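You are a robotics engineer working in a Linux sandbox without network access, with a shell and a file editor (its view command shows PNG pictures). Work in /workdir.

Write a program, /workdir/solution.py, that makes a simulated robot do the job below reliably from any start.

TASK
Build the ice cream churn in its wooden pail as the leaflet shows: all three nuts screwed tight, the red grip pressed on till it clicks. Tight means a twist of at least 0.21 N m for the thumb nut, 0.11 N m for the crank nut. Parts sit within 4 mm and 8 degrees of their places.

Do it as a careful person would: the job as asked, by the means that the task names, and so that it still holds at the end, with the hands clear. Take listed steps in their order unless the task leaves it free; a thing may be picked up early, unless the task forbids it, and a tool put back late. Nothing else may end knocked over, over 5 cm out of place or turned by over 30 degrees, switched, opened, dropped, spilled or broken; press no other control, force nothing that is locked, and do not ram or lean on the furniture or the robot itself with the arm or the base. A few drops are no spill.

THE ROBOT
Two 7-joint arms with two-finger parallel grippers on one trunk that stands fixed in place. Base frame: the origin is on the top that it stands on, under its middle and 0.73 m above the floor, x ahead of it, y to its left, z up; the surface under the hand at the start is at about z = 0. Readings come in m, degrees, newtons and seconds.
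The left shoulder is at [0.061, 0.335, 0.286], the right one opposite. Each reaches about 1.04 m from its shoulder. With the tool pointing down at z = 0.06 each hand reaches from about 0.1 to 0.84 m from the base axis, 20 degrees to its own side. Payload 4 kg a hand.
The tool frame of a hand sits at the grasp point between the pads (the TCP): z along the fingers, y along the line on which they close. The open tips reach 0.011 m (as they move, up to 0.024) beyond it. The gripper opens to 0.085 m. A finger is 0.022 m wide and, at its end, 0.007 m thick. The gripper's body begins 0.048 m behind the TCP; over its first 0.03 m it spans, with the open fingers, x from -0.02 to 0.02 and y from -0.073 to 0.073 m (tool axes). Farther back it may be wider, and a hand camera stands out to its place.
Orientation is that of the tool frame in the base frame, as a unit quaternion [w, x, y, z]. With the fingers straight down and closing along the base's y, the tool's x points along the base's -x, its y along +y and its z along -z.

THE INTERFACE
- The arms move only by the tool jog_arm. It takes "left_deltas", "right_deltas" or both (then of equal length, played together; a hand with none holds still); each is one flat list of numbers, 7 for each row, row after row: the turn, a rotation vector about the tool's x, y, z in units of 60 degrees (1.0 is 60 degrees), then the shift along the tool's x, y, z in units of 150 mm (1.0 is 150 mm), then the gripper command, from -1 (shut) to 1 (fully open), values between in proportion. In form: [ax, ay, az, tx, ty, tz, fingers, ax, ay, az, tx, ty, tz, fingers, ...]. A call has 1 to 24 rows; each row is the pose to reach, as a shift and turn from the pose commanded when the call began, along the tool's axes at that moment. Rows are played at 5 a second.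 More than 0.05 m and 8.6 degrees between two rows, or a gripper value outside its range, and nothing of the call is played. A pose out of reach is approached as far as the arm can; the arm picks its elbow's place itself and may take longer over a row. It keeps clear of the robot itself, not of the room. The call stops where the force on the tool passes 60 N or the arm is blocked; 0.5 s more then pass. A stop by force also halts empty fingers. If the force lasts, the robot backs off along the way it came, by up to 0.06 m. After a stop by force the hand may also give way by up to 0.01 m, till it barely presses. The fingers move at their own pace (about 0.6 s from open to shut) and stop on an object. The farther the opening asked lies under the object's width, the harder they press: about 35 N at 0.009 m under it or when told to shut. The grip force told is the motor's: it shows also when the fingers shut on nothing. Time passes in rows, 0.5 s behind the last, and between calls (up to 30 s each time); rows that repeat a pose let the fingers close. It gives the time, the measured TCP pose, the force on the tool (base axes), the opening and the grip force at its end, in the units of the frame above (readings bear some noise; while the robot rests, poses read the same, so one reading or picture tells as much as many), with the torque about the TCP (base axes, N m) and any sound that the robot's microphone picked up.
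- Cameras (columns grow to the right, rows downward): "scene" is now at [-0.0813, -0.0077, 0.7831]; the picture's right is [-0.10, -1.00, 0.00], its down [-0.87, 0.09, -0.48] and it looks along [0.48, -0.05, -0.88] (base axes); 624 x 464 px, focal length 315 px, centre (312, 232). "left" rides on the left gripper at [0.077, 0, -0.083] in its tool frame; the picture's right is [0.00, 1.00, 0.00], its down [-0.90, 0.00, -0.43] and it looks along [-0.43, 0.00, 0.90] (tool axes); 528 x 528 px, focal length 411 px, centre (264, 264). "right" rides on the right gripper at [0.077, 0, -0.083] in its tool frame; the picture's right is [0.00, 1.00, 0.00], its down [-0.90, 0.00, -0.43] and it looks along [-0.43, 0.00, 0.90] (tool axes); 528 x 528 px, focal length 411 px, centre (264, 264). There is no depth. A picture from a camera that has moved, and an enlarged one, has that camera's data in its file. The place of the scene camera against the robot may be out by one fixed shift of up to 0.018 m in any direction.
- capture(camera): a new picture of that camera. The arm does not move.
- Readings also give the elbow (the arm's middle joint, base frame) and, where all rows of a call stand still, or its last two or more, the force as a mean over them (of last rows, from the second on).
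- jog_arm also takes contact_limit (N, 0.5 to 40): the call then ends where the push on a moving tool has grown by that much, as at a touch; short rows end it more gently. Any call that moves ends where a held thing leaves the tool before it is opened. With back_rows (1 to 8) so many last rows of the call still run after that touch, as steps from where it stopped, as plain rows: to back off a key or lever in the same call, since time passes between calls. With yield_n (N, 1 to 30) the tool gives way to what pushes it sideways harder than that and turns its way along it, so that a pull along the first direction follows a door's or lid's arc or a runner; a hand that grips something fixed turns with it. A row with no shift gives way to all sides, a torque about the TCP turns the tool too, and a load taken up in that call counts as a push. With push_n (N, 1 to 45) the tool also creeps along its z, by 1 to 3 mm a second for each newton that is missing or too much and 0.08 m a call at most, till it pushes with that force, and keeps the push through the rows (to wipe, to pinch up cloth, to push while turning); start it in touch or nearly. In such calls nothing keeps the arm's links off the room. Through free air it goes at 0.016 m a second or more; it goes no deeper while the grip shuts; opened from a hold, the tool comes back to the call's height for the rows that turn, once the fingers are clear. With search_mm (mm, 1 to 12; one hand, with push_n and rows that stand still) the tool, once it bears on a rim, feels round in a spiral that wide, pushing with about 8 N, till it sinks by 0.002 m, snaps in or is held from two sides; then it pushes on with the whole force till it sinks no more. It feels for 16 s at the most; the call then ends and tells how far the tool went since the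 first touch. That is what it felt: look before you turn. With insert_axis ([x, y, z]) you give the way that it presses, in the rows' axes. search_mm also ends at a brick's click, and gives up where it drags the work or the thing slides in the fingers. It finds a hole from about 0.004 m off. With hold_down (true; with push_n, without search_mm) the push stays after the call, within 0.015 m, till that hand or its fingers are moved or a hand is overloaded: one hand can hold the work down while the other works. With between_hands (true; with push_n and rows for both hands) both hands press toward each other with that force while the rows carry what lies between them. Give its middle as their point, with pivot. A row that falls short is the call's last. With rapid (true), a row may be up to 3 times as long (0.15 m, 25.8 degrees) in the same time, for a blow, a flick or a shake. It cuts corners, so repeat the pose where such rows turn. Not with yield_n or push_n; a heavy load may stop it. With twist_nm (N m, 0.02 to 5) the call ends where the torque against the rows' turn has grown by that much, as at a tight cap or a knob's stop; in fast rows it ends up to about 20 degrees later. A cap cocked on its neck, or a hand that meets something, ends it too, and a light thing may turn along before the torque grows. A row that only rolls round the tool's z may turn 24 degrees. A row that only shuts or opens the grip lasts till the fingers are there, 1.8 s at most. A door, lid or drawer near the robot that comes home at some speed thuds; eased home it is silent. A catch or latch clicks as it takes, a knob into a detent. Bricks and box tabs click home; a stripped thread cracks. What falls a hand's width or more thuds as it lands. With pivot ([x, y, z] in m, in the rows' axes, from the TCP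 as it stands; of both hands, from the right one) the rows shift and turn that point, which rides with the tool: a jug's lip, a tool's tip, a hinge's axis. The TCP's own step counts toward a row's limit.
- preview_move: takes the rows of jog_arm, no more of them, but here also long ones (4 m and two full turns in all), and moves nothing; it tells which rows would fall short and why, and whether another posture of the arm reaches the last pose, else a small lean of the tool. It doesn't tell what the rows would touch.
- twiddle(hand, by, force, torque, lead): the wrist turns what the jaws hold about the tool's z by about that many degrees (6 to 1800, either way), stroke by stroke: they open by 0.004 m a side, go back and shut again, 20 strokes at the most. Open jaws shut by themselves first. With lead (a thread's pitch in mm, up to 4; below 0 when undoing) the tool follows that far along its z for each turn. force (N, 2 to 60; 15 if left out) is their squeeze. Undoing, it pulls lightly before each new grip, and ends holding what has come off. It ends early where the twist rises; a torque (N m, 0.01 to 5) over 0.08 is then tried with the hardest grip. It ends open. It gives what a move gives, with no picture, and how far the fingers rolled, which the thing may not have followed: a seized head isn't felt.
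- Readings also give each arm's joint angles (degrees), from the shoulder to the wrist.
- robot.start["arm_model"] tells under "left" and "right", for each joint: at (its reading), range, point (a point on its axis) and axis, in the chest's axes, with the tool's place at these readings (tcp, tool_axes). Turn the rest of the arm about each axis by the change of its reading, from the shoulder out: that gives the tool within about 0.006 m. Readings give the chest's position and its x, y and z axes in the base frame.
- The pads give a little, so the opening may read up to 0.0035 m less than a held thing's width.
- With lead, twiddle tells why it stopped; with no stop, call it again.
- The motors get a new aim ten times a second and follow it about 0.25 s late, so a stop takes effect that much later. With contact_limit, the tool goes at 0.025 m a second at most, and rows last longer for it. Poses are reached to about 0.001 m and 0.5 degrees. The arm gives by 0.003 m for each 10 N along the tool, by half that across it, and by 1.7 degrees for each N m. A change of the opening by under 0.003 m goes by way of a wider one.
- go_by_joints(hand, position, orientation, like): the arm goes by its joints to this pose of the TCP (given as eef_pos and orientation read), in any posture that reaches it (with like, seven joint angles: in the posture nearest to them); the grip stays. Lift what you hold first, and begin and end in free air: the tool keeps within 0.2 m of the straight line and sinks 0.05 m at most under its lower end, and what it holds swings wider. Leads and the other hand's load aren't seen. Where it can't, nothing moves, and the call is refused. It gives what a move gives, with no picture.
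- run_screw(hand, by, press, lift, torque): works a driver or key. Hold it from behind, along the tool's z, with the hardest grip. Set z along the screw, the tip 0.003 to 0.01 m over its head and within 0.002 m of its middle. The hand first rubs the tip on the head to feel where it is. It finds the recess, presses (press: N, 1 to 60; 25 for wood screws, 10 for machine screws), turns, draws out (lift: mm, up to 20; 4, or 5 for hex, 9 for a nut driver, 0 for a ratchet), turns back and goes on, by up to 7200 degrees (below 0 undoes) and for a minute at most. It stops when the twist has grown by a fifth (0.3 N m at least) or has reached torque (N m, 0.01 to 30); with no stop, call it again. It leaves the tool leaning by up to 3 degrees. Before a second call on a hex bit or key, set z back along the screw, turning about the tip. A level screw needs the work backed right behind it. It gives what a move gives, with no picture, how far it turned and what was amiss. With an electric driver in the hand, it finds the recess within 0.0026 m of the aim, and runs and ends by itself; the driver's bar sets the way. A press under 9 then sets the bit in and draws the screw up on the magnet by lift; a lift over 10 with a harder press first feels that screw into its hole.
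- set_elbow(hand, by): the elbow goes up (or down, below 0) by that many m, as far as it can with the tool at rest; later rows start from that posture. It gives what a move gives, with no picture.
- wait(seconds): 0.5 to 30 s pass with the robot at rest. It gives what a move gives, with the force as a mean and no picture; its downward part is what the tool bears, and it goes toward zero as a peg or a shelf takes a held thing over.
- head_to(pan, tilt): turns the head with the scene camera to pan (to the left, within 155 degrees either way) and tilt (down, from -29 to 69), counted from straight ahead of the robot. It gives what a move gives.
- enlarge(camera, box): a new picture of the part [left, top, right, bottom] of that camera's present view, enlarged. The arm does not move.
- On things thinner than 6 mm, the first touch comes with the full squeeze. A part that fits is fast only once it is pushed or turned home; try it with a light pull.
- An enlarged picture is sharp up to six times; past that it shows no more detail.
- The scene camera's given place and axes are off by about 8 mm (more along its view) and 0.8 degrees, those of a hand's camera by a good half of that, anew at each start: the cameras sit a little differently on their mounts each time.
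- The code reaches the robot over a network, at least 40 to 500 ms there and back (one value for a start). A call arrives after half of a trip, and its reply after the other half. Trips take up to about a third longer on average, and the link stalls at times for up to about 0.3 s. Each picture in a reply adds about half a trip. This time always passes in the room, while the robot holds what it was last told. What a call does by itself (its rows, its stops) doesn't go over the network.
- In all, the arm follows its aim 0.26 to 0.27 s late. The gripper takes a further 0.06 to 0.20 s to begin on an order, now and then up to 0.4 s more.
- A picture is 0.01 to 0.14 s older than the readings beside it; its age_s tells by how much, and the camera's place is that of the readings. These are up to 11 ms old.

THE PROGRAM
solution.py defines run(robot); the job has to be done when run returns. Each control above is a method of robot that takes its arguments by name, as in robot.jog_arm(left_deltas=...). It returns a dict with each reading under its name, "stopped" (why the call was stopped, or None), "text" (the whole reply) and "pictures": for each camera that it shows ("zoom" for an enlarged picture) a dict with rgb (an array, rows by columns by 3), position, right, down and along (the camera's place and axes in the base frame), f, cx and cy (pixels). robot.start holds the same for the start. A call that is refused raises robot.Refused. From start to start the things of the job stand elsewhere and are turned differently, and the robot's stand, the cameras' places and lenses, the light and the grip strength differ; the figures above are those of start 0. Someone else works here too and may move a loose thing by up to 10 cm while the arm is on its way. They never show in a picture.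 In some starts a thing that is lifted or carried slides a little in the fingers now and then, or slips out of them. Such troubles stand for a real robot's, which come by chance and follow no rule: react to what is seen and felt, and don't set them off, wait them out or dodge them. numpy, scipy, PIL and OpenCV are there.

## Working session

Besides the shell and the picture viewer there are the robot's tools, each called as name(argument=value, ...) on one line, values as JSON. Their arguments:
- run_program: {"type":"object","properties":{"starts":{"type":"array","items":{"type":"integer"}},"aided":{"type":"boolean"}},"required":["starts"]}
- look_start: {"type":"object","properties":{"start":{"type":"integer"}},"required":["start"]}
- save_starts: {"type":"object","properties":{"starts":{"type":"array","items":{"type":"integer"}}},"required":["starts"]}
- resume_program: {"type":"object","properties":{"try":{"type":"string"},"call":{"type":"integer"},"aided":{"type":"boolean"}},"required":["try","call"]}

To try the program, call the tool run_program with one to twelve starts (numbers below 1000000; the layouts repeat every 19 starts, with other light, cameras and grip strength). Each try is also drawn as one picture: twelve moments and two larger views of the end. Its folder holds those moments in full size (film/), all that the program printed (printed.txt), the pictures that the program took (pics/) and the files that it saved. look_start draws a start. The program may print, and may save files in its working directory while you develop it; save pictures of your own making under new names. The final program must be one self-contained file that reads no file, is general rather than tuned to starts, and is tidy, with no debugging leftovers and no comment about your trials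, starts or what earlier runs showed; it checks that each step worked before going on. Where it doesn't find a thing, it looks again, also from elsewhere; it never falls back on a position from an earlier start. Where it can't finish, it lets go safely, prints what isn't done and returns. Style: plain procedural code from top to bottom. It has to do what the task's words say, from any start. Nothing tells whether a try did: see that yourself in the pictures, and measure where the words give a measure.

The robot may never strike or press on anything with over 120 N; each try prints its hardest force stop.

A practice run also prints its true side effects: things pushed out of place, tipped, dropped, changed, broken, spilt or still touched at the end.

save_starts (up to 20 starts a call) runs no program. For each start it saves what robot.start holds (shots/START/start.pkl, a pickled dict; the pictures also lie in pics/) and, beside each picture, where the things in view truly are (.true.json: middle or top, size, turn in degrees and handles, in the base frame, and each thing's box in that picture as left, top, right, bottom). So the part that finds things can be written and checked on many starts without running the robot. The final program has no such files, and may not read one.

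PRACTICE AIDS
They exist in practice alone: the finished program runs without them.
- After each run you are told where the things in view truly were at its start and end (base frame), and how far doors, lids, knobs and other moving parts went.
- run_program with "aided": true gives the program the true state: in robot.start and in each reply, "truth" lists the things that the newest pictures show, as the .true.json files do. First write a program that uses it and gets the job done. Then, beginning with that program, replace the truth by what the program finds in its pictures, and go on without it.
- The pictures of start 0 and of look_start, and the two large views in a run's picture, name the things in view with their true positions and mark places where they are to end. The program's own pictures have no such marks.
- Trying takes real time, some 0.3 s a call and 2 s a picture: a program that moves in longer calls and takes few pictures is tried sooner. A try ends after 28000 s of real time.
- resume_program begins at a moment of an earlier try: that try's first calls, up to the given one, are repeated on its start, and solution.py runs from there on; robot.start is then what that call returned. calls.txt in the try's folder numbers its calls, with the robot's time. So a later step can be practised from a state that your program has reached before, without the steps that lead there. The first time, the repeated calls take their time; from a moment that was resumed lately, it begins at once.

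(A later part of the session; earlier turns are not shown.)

```bash
cd /workdir; ls; wc -l src/*.py; cat dev/dl; cat dev/x_drop.py; ls -d 040* runs/040* 2>/dev/null | head
```

```text
dev
pics
runs
shots
solution.py
src
src_bak1
src_bak2
src_bak3
src_bak4
src_bak5
start0
states
view
    81 src/a_head.py
    64 src/b_parts.py
    99 src/c_geom.py
   139 src/d_fit.py
   237 src/e_robot.py
   212 src/f_move.py
   359 src/g_search.py
   251 src/h_survey.py
   422 src/i_plan.py
   620 src/j_build.py
    18 src/y_debug.py
    98 src/z_run.py
  2600 total
#!/bin/sh
# dl run [width] : drop test log
grep -E "DROP|TROUBLE|close |hint|PLAN|DRAG|SWUNG|RECOVERED|FAILED|refused" /workdir/runs/$1/log.txt | sed 's/ypr//g; s/np.float64//g; s/; the commanded pose.*//' | tr -s ' ' | sed -E 's/([0-9])\.[0-9]*( |\])/\1\2/g; s/\[ /[/g; s/ \]/]/g; s/ at \[[^]]*\] \[[^]]*\] grasp/ g/' | cut -c1-${2:-130}
KINDS = ['can', 'dasher', 'crank', 'grip', 'crank nut', 'bush', 'slat', 'lid', 'bridge']
def fallen_ones(): return [t for t in things(state='loose') if tilt_of(t['T']) > 10 or t['T'][2, 3] > 0.004 and t['on'] is None]
def drop(kind, rnd):
    part = things(kind, 'loose')[0]
    goals = [(pose(s + UP * 0.008 * (kind == 'slat'), y), 0) for s in free_spots(part) for y in range(0, 360, 30)]
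    plan = plan_move([part], grasps_of(kind), goals, 0, 0)
    if plan is None: say('NOPLAN', kind); return False
    get_ready_for(plan); pick_up(plan); hand = plan['hand']
    pail = things('pail')[0]['T'][:3, 3]
    for k in range(60):
        spot = middle_of(part) * (1, 1, 0); spot = spot + (pail - spot) * rnd.uniform(0, 0.6) + np.r_[rnd.normal(0, 0.03, 2), 0]
        if norm((spot - pail)[:2]) < 0.15 or outside_field(spot) > -0.02: continue
        T = raised(pose(spot, rnd.uniform(0, 360)) @ inverse(part['in_hand']), rnd.uniform(0.1, 0.2))
        T = T @ pose(pitch=rnd.choice([-1, 1]) * rnd.uniform(15, 55))
        q = joints_for(hand, T)
        if q is not None and joint_room(hand, q) > 8 and rooms_at(hand, q)[1].min() > 0.015 and route_to(hand, T, 0, 3):
            travel(hand, T); break
    say('DROP', kind, show(tool(hand) @ part['in_hand']))
    set_fingers(hand, FULL_GAP); call('wait', seconds=1)
    return True
def recover(kind):
    in_order, t0 = False, rig['now']['time']
    for k in range(7):
        try:
            if not in_order:
                free_hands()
                take_stock(world.get('last seen', things('pail')[0]['T'][:3, 3]) * (1, 1, 0)); world.pop('last seen', None); in_order = True
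            if not fallen_ones():
                say('RECOVERED', kind, k, round(rig['now']['time'] - t0)); return
            keep_state('aside'); move_aside(max(fallen_ones(), key=lambda t: middle_of(t)[2]))
        except Trouble as trouble:
            say('TROUBLE', trouble); keep_state('trouble'); in_order = False
            if str(trouble).startswith('not found'): break
    say('FAILED', kind, round(rig['now']['time'] - t0))
    try: free_hands()
    except Trouble: pass
    for t in fallen_ones(): t['state'] = 'fixed'
    for k in missing_parts(): PARTS[k] = len(things(k))
def run(robot):
    connect(robot)
    rnd = np.random.default_rng(int(np.asarray(robot.start['pictures']['scene']['rgb']).sum()))
    survey(); things('pail')[0]['done'] = True
    kinds = list(rnd.permutation(KINDS[:7])) + list(rnd.permutation(KINDS[7:]))
    for kind in map(str, kinds):
        if rig['now']['time'] > 1500: break
        if not things(kind, 'loose'): continue
        try:
            if not drop(kind, rnd): continue
        except Trouble as trouble: say('TROUBLE in drop', trouble)
        recover(kind)
    clear_hands(); say('END')
runs/040_start100
runs/040_start105
runs/040_start106
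runs/040_start107
runs/040_start109
runs/040_start110
runs/040_start98
```

```bash
cd /workdir; cat src/j_build.py
```

```text
# ---------------------------------------------------------------- looking again


def outline_of(thing, T=None):
    return apply(thing["T"] if T is None else T, thing["skin"][::5])


def share_in_sight(thing, view):
    """The share of the thing's edges that neither the frame nor another thing keeps from the view."""
    eye = apply(inverse(thing["T"]), view["pose"][:3, 3])
    points = edges_of(thing["solids"], eye, 0.004)[0]
    points = points[~hidden_by(thing["solids"], points, eye)]
    return float(unhidden(view, apply(thing["T"], points), blockers_but(thing)).mean())


def refitted(thing, views, reaches=(0.004, 0.002, 0.001)):
    """The thing's pose with its place and yaw corrected from the views, or None if they do not bear it out."""
    T, support = fit_level(thing, views, thing["T"], reaches)
    say("  refit", thing["kind"], "v", views[0]["n"], ((T - thing["T"])[:2, 3] * 1e3).round(2), round(wrap(yaw_of(T) - yaw_of(thing["T"])), 1), "sup", round(support, 2), "seen", round(share_in_sight(thing, views[0]), 2))  #DBG
    return T if support > 0.6 else None


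def refit(thing, views, reaches=(0.004, 0.002, 0.001)):
    """Corrects the pose of a thing from the views. Returns whether they bear it out."""
    T = refitted(thing, views, reaches)
    if T is not None:
        set_pose(thing, T)
    return T is not None


def forget(thing):
    """Strikes a thing, and what sits on it, from the known things."""
    for rider in [t for t in world["things"] if t["on"] is thing]:
        forget(rider)
    world["things"] = [t for t in world["things"] if t is not thing]


def give_up_place(thing, why="is not where it was"):
    """Ends the step, and has the thing looked for anew."""
    world["last seen"] = middle_of(thing)
    forget(thing["on"] if thing["on"] and thing["on"]["kind"] == "holder" else thing)
    raise Trouble(f"the {thing['kind']} {why}")


def check_surroundings(hand, part):
    """Makes sure that the part and the loose things near it still stand where they stood."""
    view = take(hand)
    if part["on"] and part["on"]["kind"] == "holder":
        refit(part["on"], [view], (0.008, 0.004, 0.002, 0.001))
    if not (refit(part, [view]) or refit(part, [view], (0.01, 0.006, 0.003, 0.001))):
        give_up_place(part)
    for thing in standing(part):
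        if thing["state"] == "loose" and apart(thing["T"], part["T"]) < 0.15 + thing["size"]:
            if share_in_sight(thing, view) > 0.7 and refitted(thing, [view]) is None:
                give_up_place(thing)


def can_be_taken(thing):
    return thing["state"] == "loose" or thing["kind"] == "pack" and not things("can", "placed")


def places_for(kind):
    """The free seats of the kind, if their base is there, and the slats' free slots."""
    seats = free_seats(kind) if things(SEATS[kind].base, "placed") else []
    return seats + (free_slots() if kind == "slat" else [])


def sits_in(kind, T, place, slack=0.0):
    """Whether a part at T sits in that place; slack is how much lower it may be."""
    off = inverse(place) @ T
    turned = kind in SYMMETRY and kind != "dasher" and abs(wrap(yaw_of(off), 180)) > 6
    return norm(off[:2, 3]) < 0.0035 and -0.004 - slack < off[2, 3] < 0.003 and tilt_of(off) < 5 and not turned


def add_part(kind, T):
    """Takes note of a part that was found, which may have come to sit in its seat."""
    part = new_thing(kind, T if kind in SYMMETRY else T @ pose(yaw=bearing(T[2, :2].round(6))))
    for place in places_for(kind):
        if sits_in(kind, T, place):
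            part["T"] = pose((*T[:2, 3], place[2, 3]), yaw_of(T))
            if any(apart(place, slot) < 0.001 for slot in free_slots()):
                part["on"] = things("holder")[0]
            else:
                part.update(state="placed", on=base_of(kind))
    say("FOUND", kind, part["state"], show(part["T"]))  #DBG
    world["things"].append(part)


def hand_to_look_at(place):
    """Readies the hand that can best look at a place: the right one, unless the left is much nearer."""
    right, left = (norm(place[:2] - rig["arm"][hand]["shoulder"][:2]) for hand in HANDS)
    hand = "left" if right > max(0.7, left + 0.1) else "right"
    stretch = np.clip(left if hand == "left" else right, 0.3, 0.6)
    poses = [folded_pose(hand, np.clip(outward_at(place, hand), -140, 140) + turn, stretch, 0.33) for turn in (-20, 0, 20)]
    make_way(hand, [joints_for(hand, T) for T in poses])
    if hand not in rig["calibrated"]:
        calibrate(hand, place)
    return hand


def find_missing(views, centre, radius):
    """Takes a close look wherever the views hint at a missing part, and notes the parts that are borne out."""
    find(["holder"], views, centre, radius)
    for kind in missing_parts():
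        while kind in missing_parts():
            score, T = best_pose(kind, views, centre, radius, places_for(kind))
            say("hint", kind, round(score, 2), T is not None and show(T))  #DBG
            if score < 0.4:
                break
            points = outline_of(new_thing(kind, T))
            close = look_closely(hand_to_look_at(points.mean(0)), points)
            score, T = best_pose(kind, close, points.mean(0), 0.04, places_for(kind), [T])
            say("close", kind, "v", close[0]["n"], round(score, 2), T is not None and show(T))  #DBG
            if score < 0.66:
                break
            add_part(kind, T)


def follow_pail(views):
    """Corrects the pail's pose, with all that is in it; searches for it if it has been moved."""
    pail, everything = things("pail")[0], world["things"]
    if max(share_in_sight(pail, view) for view in views) < 0.15 or refit(pail, views):
        return
    world["things"] = [t for t in everything if t["state"] != "placed"]
    found = upright_ones("pail", views, area_round(views, pail["T"][:3, 3], 0.25), {})
    world["things"] = everything
    if found:
        T = max(found, key=lambda entry: entry[0])[2]
        set_pose(pail, pose(T[:3, 3], yaw_of(pail["T"]) + wrap(yaw_of(T) - yaw_of(pail["T"]), 180)))


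def take_stock(centre):
    """Checks the things round a place, and looks for missing parts there and then farther and farther off."""
    for radius, count in ((0.2, 3), (0.35, 4), (0.65, 7), (0.65, 7)):
        hand = hand_to_look_at(centre)
        set_fingers(hand, FULL_GAP)
        views = cover(hand, centre, radius, 0.15 + radius / 3, count)
        follow_pail(views)
        for thing in [t for t in standing() if can_be_taken(t) or t["kind"] == "holder"]:
            clear = [view for view in views if share_in_sight(thing, view) > 0.5]
            if len(clear) > 1 and norm(middle_of(thing) - centre) < radius + 0.1 and not refit(thing, clear):
                forget(thing)
        find_missing(views, centre, radius + 0.05)
        if not missing_parts():
            return
        if radius > 0.3:
            centre = things("pail")[0]["T"][:3, 3]
    raise Trouble("not found: " + ", ".join(missing_parts()))


def calibrate(hand, centre):
    """Calibrates the second hand's camera against the pictures of the first."""
    centre = (centre + things("pail")[0]["T"][:3, 3]) / 2
    views = cover(hand, centre, 0.36, 0.2, 5, rolls=round_of_rolls(hand, -130, -65, 0, 65, 130))
    learn_grey(views, lattice(centre, 0.3, 0.03))
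    calibrate_on_spots(hand, views + world["views"])
    calibrate_on_things(hand, views, 0.0005)
    rig["calibrated"].add(hand)


# ---------------------------------------------------------------- taking a part and putting it down


def lower(hand, way, limit=6):
    """Goes slowly through the poses, stopping at a touch. Returns how far from the last it ends."""
    length = sum(apart(a, b) for a, b in zip(way, way[1:]))
    lead_in = int(np.ceil(apart(tool(hand), way[0]) / 0.02))
    if lead_in > 1:
        jog(hand, way[:1], step=0.02)
    reply = jog(hand, way, step=max(0.002, length / (23 - min(len(way), 4))), contact_limit=limit)
    say("  lower", round(length * 1e3), "ends", ((tool(hand) - way[-1])[:3, 3] * 1e3).round(1), "F", reading(hand, "wrist_force"), bool(reply["stopped"]))  #DBG
    return apart(tool(hand), way[-1])


def holds(hand):
    """Whether the fingers are kept from closing as far as they are told."""
    return gap_of(hand) > rig["gap"][hand] + 0.0015


def check_hold(hand):
    part = rig["held"][hand]
    if not holds(hand) or abs(gap_of(hand) - part["width"]) > 0.004:
        raise Trouble(f"the {part['kind']} is not properly between the fingers")


def pick_up(plan):
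    """Looks at the part from above and again with the fingers round it, takes it and lifts it."""
    hand, part, grasp, at = plan["hand"], plan["part"], plan["grasp"], plan["pick"]

    def before(height):
        return raised(part["T"] @ grasp.approach @ at["lead"], height)

    set_fingers(hand, at["gap"])
    travel(hand, before(at["top"]), at["swivel"])
    check_surroundings(hand, part)
    way = [before(at["top"])] + [before(0)] * int(at["lead"][2, 3] < 0)
    short = lower(hand, way + [part["T"] @ grasp.approach])
    if short > 0.003 or not refit(part, [take_close(hand, outline_of(part))], (0.002, 0.001)):
        jog(hand, way[::-1])
        give_up_place(part)
    set_fingers(hand, max(grasp.width - 0.012, 0))
    error = inverse(tool(hand)) @ part["T"] @ grasp.approach
    part.update(state="held", on=None, width=grasp.width, origin=(part["T"], at),
                in_hand=pose(error[:3, 3] * (1, 0, 1)) @ inverse(grasp.hold))
    rig["held"][hand] = part
    say("  closed gap", round(gap_of(hand) * 1e3, 1), "force", reading(hand, "gripper_force"), show(error))  #DBG
    check_hold(hand)
    T = aim_of(hand)
    jog(hand, [raised(T, 0.01), raised(T, 0.02), raised(T, 0.035), raised(T, at["top"])], step=0.025)
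    check_hold(hand)


def fit_in_hand(hand, view, jammed=False):
    """Corrects the pose of the held part where the view shows that it has slid or, once jammed, swung between the pads.

    Only edges that run from one pad to the other tell of that, and a slat held flat has too few for the swing.
    """
    part, T = rig["held"][hand], view["tool"]
    frame, P = pose(apply(T, (0, 0, 0.015)), bearing(T[:3, 1]) - 90), T @ part["in_hand"]
    starts = [(sunk, 0, 0) for sunk in (0, 0.005, 0.01)]
    if jammed and (part["kind"] != "slat" or part["width"] > 0.01):
        starts += itertools.product((0, 0.005), (0, -3, 3, -6, 6), (0.08,))

    def attempt(sunk, swung, doubt):
        free, reaches = (0.0003, 0.0001, 0.005, 0, doubt, 0), (0.005,) * (doubt > 0) + (0.003, 0.0015, 0.001)
        S = raised(frame @ pose(pitch=swung) @ inverse(frame) @ P, -sunk)
        S, support = fit([view], part["solids"], S, free, reaches, (), 0.0005, frame, T[:3, 1])
        return support - 5 * norm(apply(S @ inverse(P), frame[:3, 3]) - frame[:3, 3]) - 0.1 * (doubt > 0), S

    merit, S = max((attempt(*start) for start in starts), key=lambda a: a[0])
    say("  in hand v", view["n"], show(inverse(frame) @ S @ inverse(P) @ frame), round(merit, 2))  #DBG
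    if merit > 0.5 and (turn_between(S, P) > 0.5 or not -0.0015 < (S - P)[2, 3] < 0.0025):
        say("  SLID")  #DBG
        part["T"], part["in_hand"] = S, inverse(T) @ S


def has_swung(hand):
    """Looks whether the held part has swung far between the pads under its own weight, and corrects its pose."""
    part, view = rig["held"][hand], take(hand)
    pads = np.mgrid[-0.01:0.011:0.002, -1:1.1:0.25, -0.008:0.023:0.002].reshape(3, -1).T * (1, part["width"] / 2, 1)
    depth = distance_to(part["solids"], apply(inverse(part["in_hand"]), pads))
    frame, fits = view["tool"] @ pose(pads[depth < max(depth.min(), 0) + 0.001].mean(0)), []
    for swing in sorted(range(-90, 91, 10), key=abs):
        T = frame @ pose(pitch=swing) @ inverse(frame) @ view["tool"] @ part["in_hand"]
        T, support = fit([view], part["solids"], T, (0.002, 0.0001, 0.002, 0, 0.08, 0), (0.006, 0.003, 0.0015), (), 0.002, frame)
        fits.append((support / 2 + agreement(part["kind"], T, [view], ()) / 2, T))
    merit, T = max(fits, key=lambda entry: entry[0])
    say("  swing v", view["n"], round(fits[0][0], 2), round(merit, 2), round(turn_between(T, part["T"])))  #DBG
    if merit < max(fits[0][0] + 0.15, 0.55):
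        T = fits[0][1] if fits[0][0] > 0.55 else part["T"]
    if turn_between(T, part["T"]) < 6:
        return False
    say("  SWUNG", round(turn_between(T, part["T"])))  #DBG
    part["T"], part["in_hand"] = T, inverse(view["tool"]) @ T
    return True


def let_go(hand, gap, top):
    """Opens the fingers a little and draws the hand straight up."""
    rig["held"][hand] = None
    set_fingers(hand, gap)
    T = aim_of(hand)
    jog(hand, [raised(T, 0.005), raised(T, 0.015), raised(T, 0.03), raised(T, max(top, 0.035))], step=0.025)


def put_down(hand, goal, at):
    """Carries the held part to a free place, lowers it till it touches, and lets go."""
    part = rig["held"][hand]

    def target(height):
        return raised(goal, height) @ inverse(part["in_hand"])

    for look in range(3):
        if has_swung(hand):
            goal, at = way_down(hand, part, goal) or (goal, at)
        elif look:
            break
        travel(hand, target(at["top"]), at["swivel"])
    for attempt in range(3):
        fit_in_hand(hand, take_close(hand, outline_of(part, tool(hand) @ part["in_hand"])), attempt > 0)
        short = lower(hand, [target(0.035), target(-0.004)], 4) - 0.004
        if not holds(hand):
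            raise Trouble(f"the {part['kind']} has slipped out")
        if short < 0.008 or attempt == 2:
            break
        jog(hand, [target(0.035)])
    forget(part)
    let_go(hand, at["gap"], at["top"])
    add_part(part["kind"], goal)
    part = world["things"][-1]
    if not refit(part, [take_close(hand, outline_of(part))]):
        give_up_place(part)


def way_into_can(T):
    """Poses that dip two of the dasher's four feet into the can and then the other two; at T they are level with its rim."""
    steps = [(5, 1, -1), (0, 1, -1), (0, 1, -1), (0, 1, 1), (0, 1, 1), (-6, 0.5, 1), (-12, 0, 0)]
    return [T @ twist(np.array([0.0011 * side, 0.0011 * side, height / 1e3, -0.06 * lean, 0.06 * lean, 0]))
            for height, lean, side in steps]


def put_in(plan):
    """Carries the held part over its seat, looks at both, lowers it, lets go, and checks how it sits."""
    hand, part, at = plan["hand"], plan["part"], plan["place"]
    kind, pail = part["kind"], things("pail")[0]
    base, seat = base_of(kind), SEATS[kind]
    on_base = inverse(plan["base pose"]) @ plan["goal"]

    def goal():
        G = base["T"] @ on_base
        return G if kind in SYMMETRY else shifted(plan["goal"], (G - plan["goal"])[:3, 3])

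    def target(height):
        return raised(goal(), height) @ inverse(part["in_hand"])

    travel(hand, target(at["top"]), at["swivel"])
    check_hold(hand)
    view = take(hand)
    fit_in_hand(hand, view)
    if not refit(pail, [view]) and share_in_sight(pail, view) > 0.2:
        raise Trouble("the pail is not where it was")
    height = seat.first + 0.01
    for attempt in range(2 if kind == "dasher" else 4):
        jog(hand, [target(height)], step=0.02)
        check_hold(hand)
        view = take_close(hand, np.vstack([outline_of(part, raised(goal(), h)) for h in (0, height)]))
        fit_in_hand(hand, view, attempt > 0)
        if kind == "thumb nut" or share_in_sight(base, view) > 0.35:
            refit(base, [view], (0.002, 0.001, 0.0005))
        aside = (things(CENTRED_BY.get(kind, seat.base))[0]["T"] - base["T"])[:3, 3] * (1, 1, 0)
        way = [target(seat.last + 0.004), shifted(target(seat.last + 0.001), aside)] if aside.any() else []
        if kind == "dasher":
            way = [P @ inverse(part["in_hand"]) for P in way_into_can(raised(goal(), seat.first))]
        T = shifted(target(at["stop"]), aside)
        lower(hand, [target(height), *way, raised(T, 0 if at["stop"] else -0.002)])
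        check_hold(hand)
        if norm(plan["grasp"].hold[:2, 3]) > 0.03 and kind == "crank":
            fit_in_hand(hand, take_close(hand, outline_of(part, goal())), True)
            T = shifted(target(at["stop"]), aside)
        if (tool(hand) - T)[2, 3] > seat.last / 2 and (attempt >= 2 or kind == "grip"):
            jog(hand, [], rest=2, push_n=6, search_mm=3, insert_axis=(-tool(hand)[2, :3]).tolist())
            rig["aim"][hand] = None
            check_hold(hand)
        say("  short", round((tool(hand) - T)[2, 3] * 1e3, 1))  #DBG
        if (tool(hand) - T)[2, 3] <= seat.last / 2:
            break
    else:
        jog(hand, [target(at["top"])], step=0.02)
        raise Trouble(f"the {kind} does not go in")
    part.update(T=shifted(goal(), aside), state="placed", on=base)
    let_go(hand, at["gap"], at["top"] - at["stop"])
    if not is_seated(hand, part):
        give_up_place(part)


def is_seated(hand, part):
    """Looks whether the part sits where it is taken to be, and corrects its pose."""
    view = take_close(hand, outline_of(part))
    free = (0.001, 0.001, 0.003, 0.01, 0.01, 0.05 * (part["kind"] in SYMMETRY))
    T, support = fit([view], part["solids"], part["T"], free, (0.004, 0.002, 0.001), blockers_but(part))
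    say("  seated v", view["n"], show(inverse(part["T"]) @ T), round(support, 2))  #DBG
    return support > 0.72 and sits_in(part["kind"], T, part["T"]) and refit(part, [view], (0.002, 0.001))


def get_ready(hand, poses, swivels):
    """Takes the other arm away from these poses of the hand, and sees that the hand's camera is calibrated."""
    postures = [joints_for(hand, T, swivel) for T, swivel in zip(poses, swivels)]
    make_way(hand, postures + [np.mean(postures, axis=0)])
    if hand not in rig["calibrated"]:
        calibrate(hand, np.mean(poses, axis=0)[:3, 3] * (1, 1, 0))


def get_ready_for(plan):
    hand, part, grasp = plan["hand"], plan["part"], plan["grasp"]
    say("PLAN", part["kind"], hand, round(plan["cost"], 1), "at", show(part["T"]), "grasp", show(grasp.hold @ POINTING_DOWN), "to", show(plan["goal"]), *[(round(a["gap"] * 1e3), round(a["top"] * 1e3), round(a["stop"] * 1e3), a["swivel"], round(float(a["cost"]), 1)) for a in (plan["pick"], plan["place"])])  #DBG
    ends = ((part["T"] @ grasp.approach @ plan["pick"]["lead"], plan["pick"]), (plan["goal"] @ grasp.hold, plan["place"]))
    get_ready(hand, *zip(*[(raised(T, h), at["swivel"]) for T, at in ends for h in (at["stop"], at["top"])]))


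def place_pail():
    """Leaves the pail where it stands, or slides it a little by its rim if the hand needs more room."""
    pail = things("pail")[0]
    plan = plan_sliding(pail)
    if plan:
        hand, at, G = plan["hand"], plan["pick"], plan["grasp"].hold
        get_ready_for(plan)
        set_fingers(hand, at["gap"])
        travel(hand, raised(pail["T"] @ G, at["top"]), at["swivel"])
        if not refit(pail, [take(hand)]):
            raise Trouble("the pail is not where it was")
        pail["done"] = True
        if lower(hand, [raised(pail["T"] @ G, at["top"]), pail["T"] @ G]) < 0.003:
            set_fingers(hand, 0)
            jog(hand, [plan["goal"] @ G], step=0.004, turn=2, contact_limit=20)
            set_pose(pail, pose((*apply(tool(hand) @ inverse(G), (0, 0, 0))[:2], 0), yaw_of(tool(hand) @ inverse(G))))
        let_go(hand, at["gap"], at["top"])
        follow_pail(look_closely(hand, outline_of(pail)[::4], False))
    pail["done"] = True


def drag_out(part, plan):
    """Presses the fingertips on a part that cannot be gripped where it lies, and draws it into the open."""
    hand, way, top = plan["hand"], plan["way"], plan["top"]
    T = way[0]
    say("DRAG", part["kind"], hand, show(T @ POINTING_DOWN), show(way[-1] @ POINTING_DOWN), top)  #DBG
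    get_ready(hand, [T, raised(T, top), way[-1]], [plan["swivel"]] * 3)
    set_fingers(hand, plan["gap"])
    travel(hand, raised(T, top), plan["swivel"])
    if lower(hand, [raised(T, top), raised(T, 0.015)]) < 0.003 and lower(hand, [raised(T, 0.015), raised(T, -0.005)], 3) < 0.012:
        height = (aim_of(hand) - T)[2, 3]
        jog(hand, [raised(P, height) for P in way[1:]], step=0.004, turn=4, push_n=10 if plan["gap"] else 4,
            insert_axis=(-T[2, :3]).tolist())
        set_pose(part, way[-1] @ inverse(T) @ part["T"])
    rise(hand, top)
    give_up_place(part, "had to be dragged")


def move_aside(part, depth=0):
    """Stands the part in a free place, or takes a step toward that, or moves what keeps the hand from it."""
    plan = plan_setting_down(part)
    if plan:
        get_ready_for(plan)
        pick_up(plan)
        return put_down(plan["hand"], plan["goal"], plan["place"])
    blocker = in_the_way_of(part) if depth < 2 else None
    plan = None if blocker else plan_dragging(part)
    if plan:
        return drag_out(part, plan)
    near = [t for t in standing(part) if can_be_taken(t) and room_of(t["solids"], t["skin"], t["T"], [part], 0.05) < 0.04]
    if not blocker and (depth == 2 or not near):
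        give_up_place(part, "cannot be reached")
    move_aside(blocker or near[rig["dice"].integers(len(near))], depth + 1)


def seat_next(kind):
    """Takes a loose part of this kind to the next free seat, or does what has to come before that."""
    loose = things(kind, "loose")
    fallen = [t for t in loose if tilt_of(t["T"]) > 10 or t["T"][2, 3] > 0.004 and t["on"] is None]
    urgent = None if fallen else shut_in_by(kind)
    if urgent and urgent["kind"] != kind:
        return move_aside(urgent)
    parts = fallen or ([urgent] if urgent else loose)
    plan = plan_seating(kind, [t for t in parts if tilt_of(t["T"]) <= 10])
    if plan is None:
        return move_aside(max(parts, key=lambda t: middle_of(t)[2]))
    aside = plan["cost"] > AWKWARD and plan_setting_down(plan["part"])
    after = aside and plan_seating(kind, [dict(plan["part"], T=aside["goal"])])
    if after and max(aside["cost"], after["cost"]) < plan["cost"] - 5:
        return move_aside(plan["part"])
    plan["base pose"] = base_of(kind)["T"].copy()
    get_ready_for(plan)
    pick_up(plan)
    put_in(plan)


# ---------------------------------------------------------------- turning things about their axes


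def over(thing, tip, width, roll):
    return hand_over(thing["T"][:3, 3] + UP * tip, width, roll)


def come_over(T, gap):
    """Brings the right hand, opened to gap, to 6 cm over T."""
    q = joints_for("right", raised(T, 0.06))
    if q is None:
        raise Trouble("the right arm does not reach over the pail")
    make_way("right", [q])
    set_fingers("right", gap)
    travel("right", raised(T, 0.06))


def come_round(thing, tip, width, roll):
    """Looks at the thing from above and lowers the open right hand round it."""
    come_over(over(thing, tip, width, roll), width + 0.013)
    refit(things("pail")[0], [take("right")])
    view = take_close("right", outline_of(thing))
    if not (refit(thing, [view], (0.002, 0.001)) or refit(thing, [view], (0.006, 0.003, 0.001))):
        raise Trouble(f"the {thing['kind']} is not to be seen in its place")
    T = over(thing, tip, width, roll)
    if lower("right", [raised(T, 0.06), T]) > 0.003:
        rise("right", 0.06)
        raise Trouble(f"the hand met something over the {thing['kind']}")


def roll_by(angle, gap=None, turn=23, pause=0, **options):
    """Rolls the right hand clockwise about its own axis, giving way sideways. Returns whether a twist stopped it."""
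    T, count = aim_of("right"), int(np.ceil(abs(angle) / turn))
    way = [T] * pause + [T @ pose(yaw=angle * k / count) for k in range(1, count + 1)]
    reply = jog("right", way, gap, turn=24, yield_n=2, **options)
    return "torque grew" in (reply["stopped"] or "")


def find_turn(thing, solids, views, reach=0.004):
    """Finds anew how a thing that spins on its axis is turned."""
    others = blockers_but(thing) + [([s for s in thing["solids"] if s not in solids], thing["T"])]
    T = best_turn(thing["kind"], solids, views, thing["T"], others, reach, 0.15)
    period = SYMMETRY[thing["kind"]]
    say("  turn", thing["kind"], "v", views[0]["n"], round(wrap(yaw_of(T) - yaw_of(thing["T"]), period)))  #DBG
    set_pose(thing, thing["T"] @ pose(yaw=wrap(yaw_of(T) - yaw_of(thing["T"]), period)))
    refit(thing, views, (0.002, 0.001))


def look_at_drive():
    """Finds how the flats at the top of the dasher are turned."""
    dasher = things("dasher")[0]
    points = apply(dasher["T"], corners_of(DASHER[1]))
    views = look_closely(hand_to_look_at(points[0]), points)
    refit(dasher, views, (0.002, 0.001))
    find_turn(dasher, DASHER[1:2], views, 0.0015)


def offer_slot():
    """Turns the dasher till an empty slot is on the side away from the right arm, and centres it in the can."""
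    dasher, can = base_of("slat"), base_of("dasher")
    for _ in range(4):
        place = dasher["T"][:3, 3]
        angle = wrap(bearing(free_seats("slat")[0][:3, 3] - place) - outward_at(place))
        if abs(angle) < 25:
            return
        come_round(dasher, 0.135, 0.0137, -angle / 2)
        set_fingers("right", 0)
        jog("right", [raised(aim_of("right"), 0.002)])
        roll_by(angle)
        set_pose(dasher, pose((*can["T"][:2, 3], place[2]), yaw_of(dasher["T"]) - angle))
        take("right")
        T = over(dasher, 0.135, 0.0137, angle / 2)
        lower("right", [raised(T, 0.002), raised(T, -0.001)])
        let_go("right", 0.027, 0.06)
        view = take_close("right", outline_of(dasher))
        if not refit(dasher, [view]):
            find_turn(dasher, DASHER[4:], [view])
    raise Trouble("the dasher does not turn")


# For each nut: its width, the height of its foot when tight, the push on it while it runs down, the twist that tells
# that it is down, the twist to end with, and the least that will do where it slips between the pads.
# The dasher spins freely unless it is pressed on its pivot.
Nut = collections.namedtuple("Nut", "width height push snug tight least")
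NUTS = {"thumb nut": Nut(0.0296, 0.165, 0, 0.1, 0.27, 0.235), "crank nut": Nut(0.028, 0.1875, 11, 0.08, 0.14, 0.14)}
STROKE = 200


def stroke(nut, push, torque, turn):
    """Grips the nut, turns it till the twist has grown by torque, and lets go. Returns the angle at which it stopped."""
    hand, size = "right", NUTS[nut["kind"]]
    here = aim_of(hand)
    level = pose((*here[:2, 3], size.height + 0.008 + reach_of_tips(size.width)), yaw_of(here @ POINTING_DOWN))
    jog(hand, [level @ POINTING_DOWN], 0, rest=3, yield_n=2)
    pushing = dict(push_n=push) if push else {}
    if push:
        jog(hand, [], rest=3, **pushing)
    first = aim_of(hand)
    stopped = roll_by(min(STROKE, 18 * turn), turn=turn, twist_nm=torque, **pushing)
    turned = (yaw_of(first) - yaw_of(tool(hand)) + 20) % 360 - 20
    say("  stroke", push, torque, "p", (first[:3, 3] * 1e3).round(1), (tool(hand)[:3, 3] * 1e3).round(1), "turned", round(turned), stopped, "F", reading(hand, "wrist_force"), "Mz", reading(hand, "moment")[2], "q", reading(hand, "joint angles")[[2, 6]].round())  #DBG
    if push and not stopped:
        jog(hand, [raised(aim_of(hand), push * 0.0003)])
    set_fingers(hand, size.width + 0.013)
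    roll_by(-turned)
    return turned if stopped else None


def screw(nut):
    """Runs the nut down its thread, then tightens it till it bears the full twist without turning on."""
    size = NUTS[nut["kind"]]
    come_round(nut, size.height + 0.008 - nut["T"][2, 3], size.width, -STROKE / 2)
    for _ in range(16):
        if stroke(nut, size.push, size.snug, 23) is not None:
            break
    push, torque, borne = size.push and size.push + 3, size.tight, 0
    for _ in range(9):
        turned = stroke(nut, push, torque, 4)
        borne = 0 if turned is None or turned > 40 else borne + (2 if turned < 12 else 1)
        if borne >= 2:
            break
        if turned is None:
            push, torque = push and push + 2, max(0.95 * torque, size.least)
    let_go("right", size.width + 0.013, 0.06)
    refit(things("pail")[0], [take("right")])
    nut["T"] = raised(nut["T"], size.height - nut["T"][2, 3])
    if not (is_seated("right", nut) and borne >= 2):
        raise Trouble(f"the {nut['kind']} does not tighten")
    nut["done"] = True


def align_crank():
    """Spins the crank by its nut, the way that tightens, till it lies along the bridge."""
    crank, nut = things("crank")[0], things("crank nut")[0]
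    width = NUTS["crank nut"].width
    for _ in range(4):
        come_over(over(nut, 0.02, width, 0), width + 0.013)
        find_turn(crank, crank["solids"], [take("right")])
        angle = yaw_of(crank["T"]) - yaw_of(things("bridge")[0]["T"])
        if abs(wrap(angle, 180)) < 4:
            crank["done"], world["clicked"] = True, False
            return
        come_round(nut, 0.008, width, -(angle % 180) / 2)
        jog("right", [], 0, rest=3, yield_n=2)
        roll_by(angle % 180)
        set_pose(crank, crank["T"] @ pose(yaw=-(angle % 180)))
        let_go("right", width + 0.013, 0.06)
    raise Trouble("the crank does not come to lie along the bridge")


def press_grip():
    """Presses on the grip with the closed fingertips till it clicks."""
    grip = things("grip")[0]
    for push in (10, 20, 30):
        if world["clicked"]:
            return
        come_over(over(grip, 0.046, 0, 0), 0)
        refit(grip, [take_close("right", outline_of(grip))], (0.002, 0.001))
        T = over(grip, 0.046, 0, 0)
        lower("right", [raised(T, 0.06), raised(T, -0.008)], push)
        rise("right", 0.06)
    if not world["clicked"]:
        raise Trouble("the grip does not click")
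```

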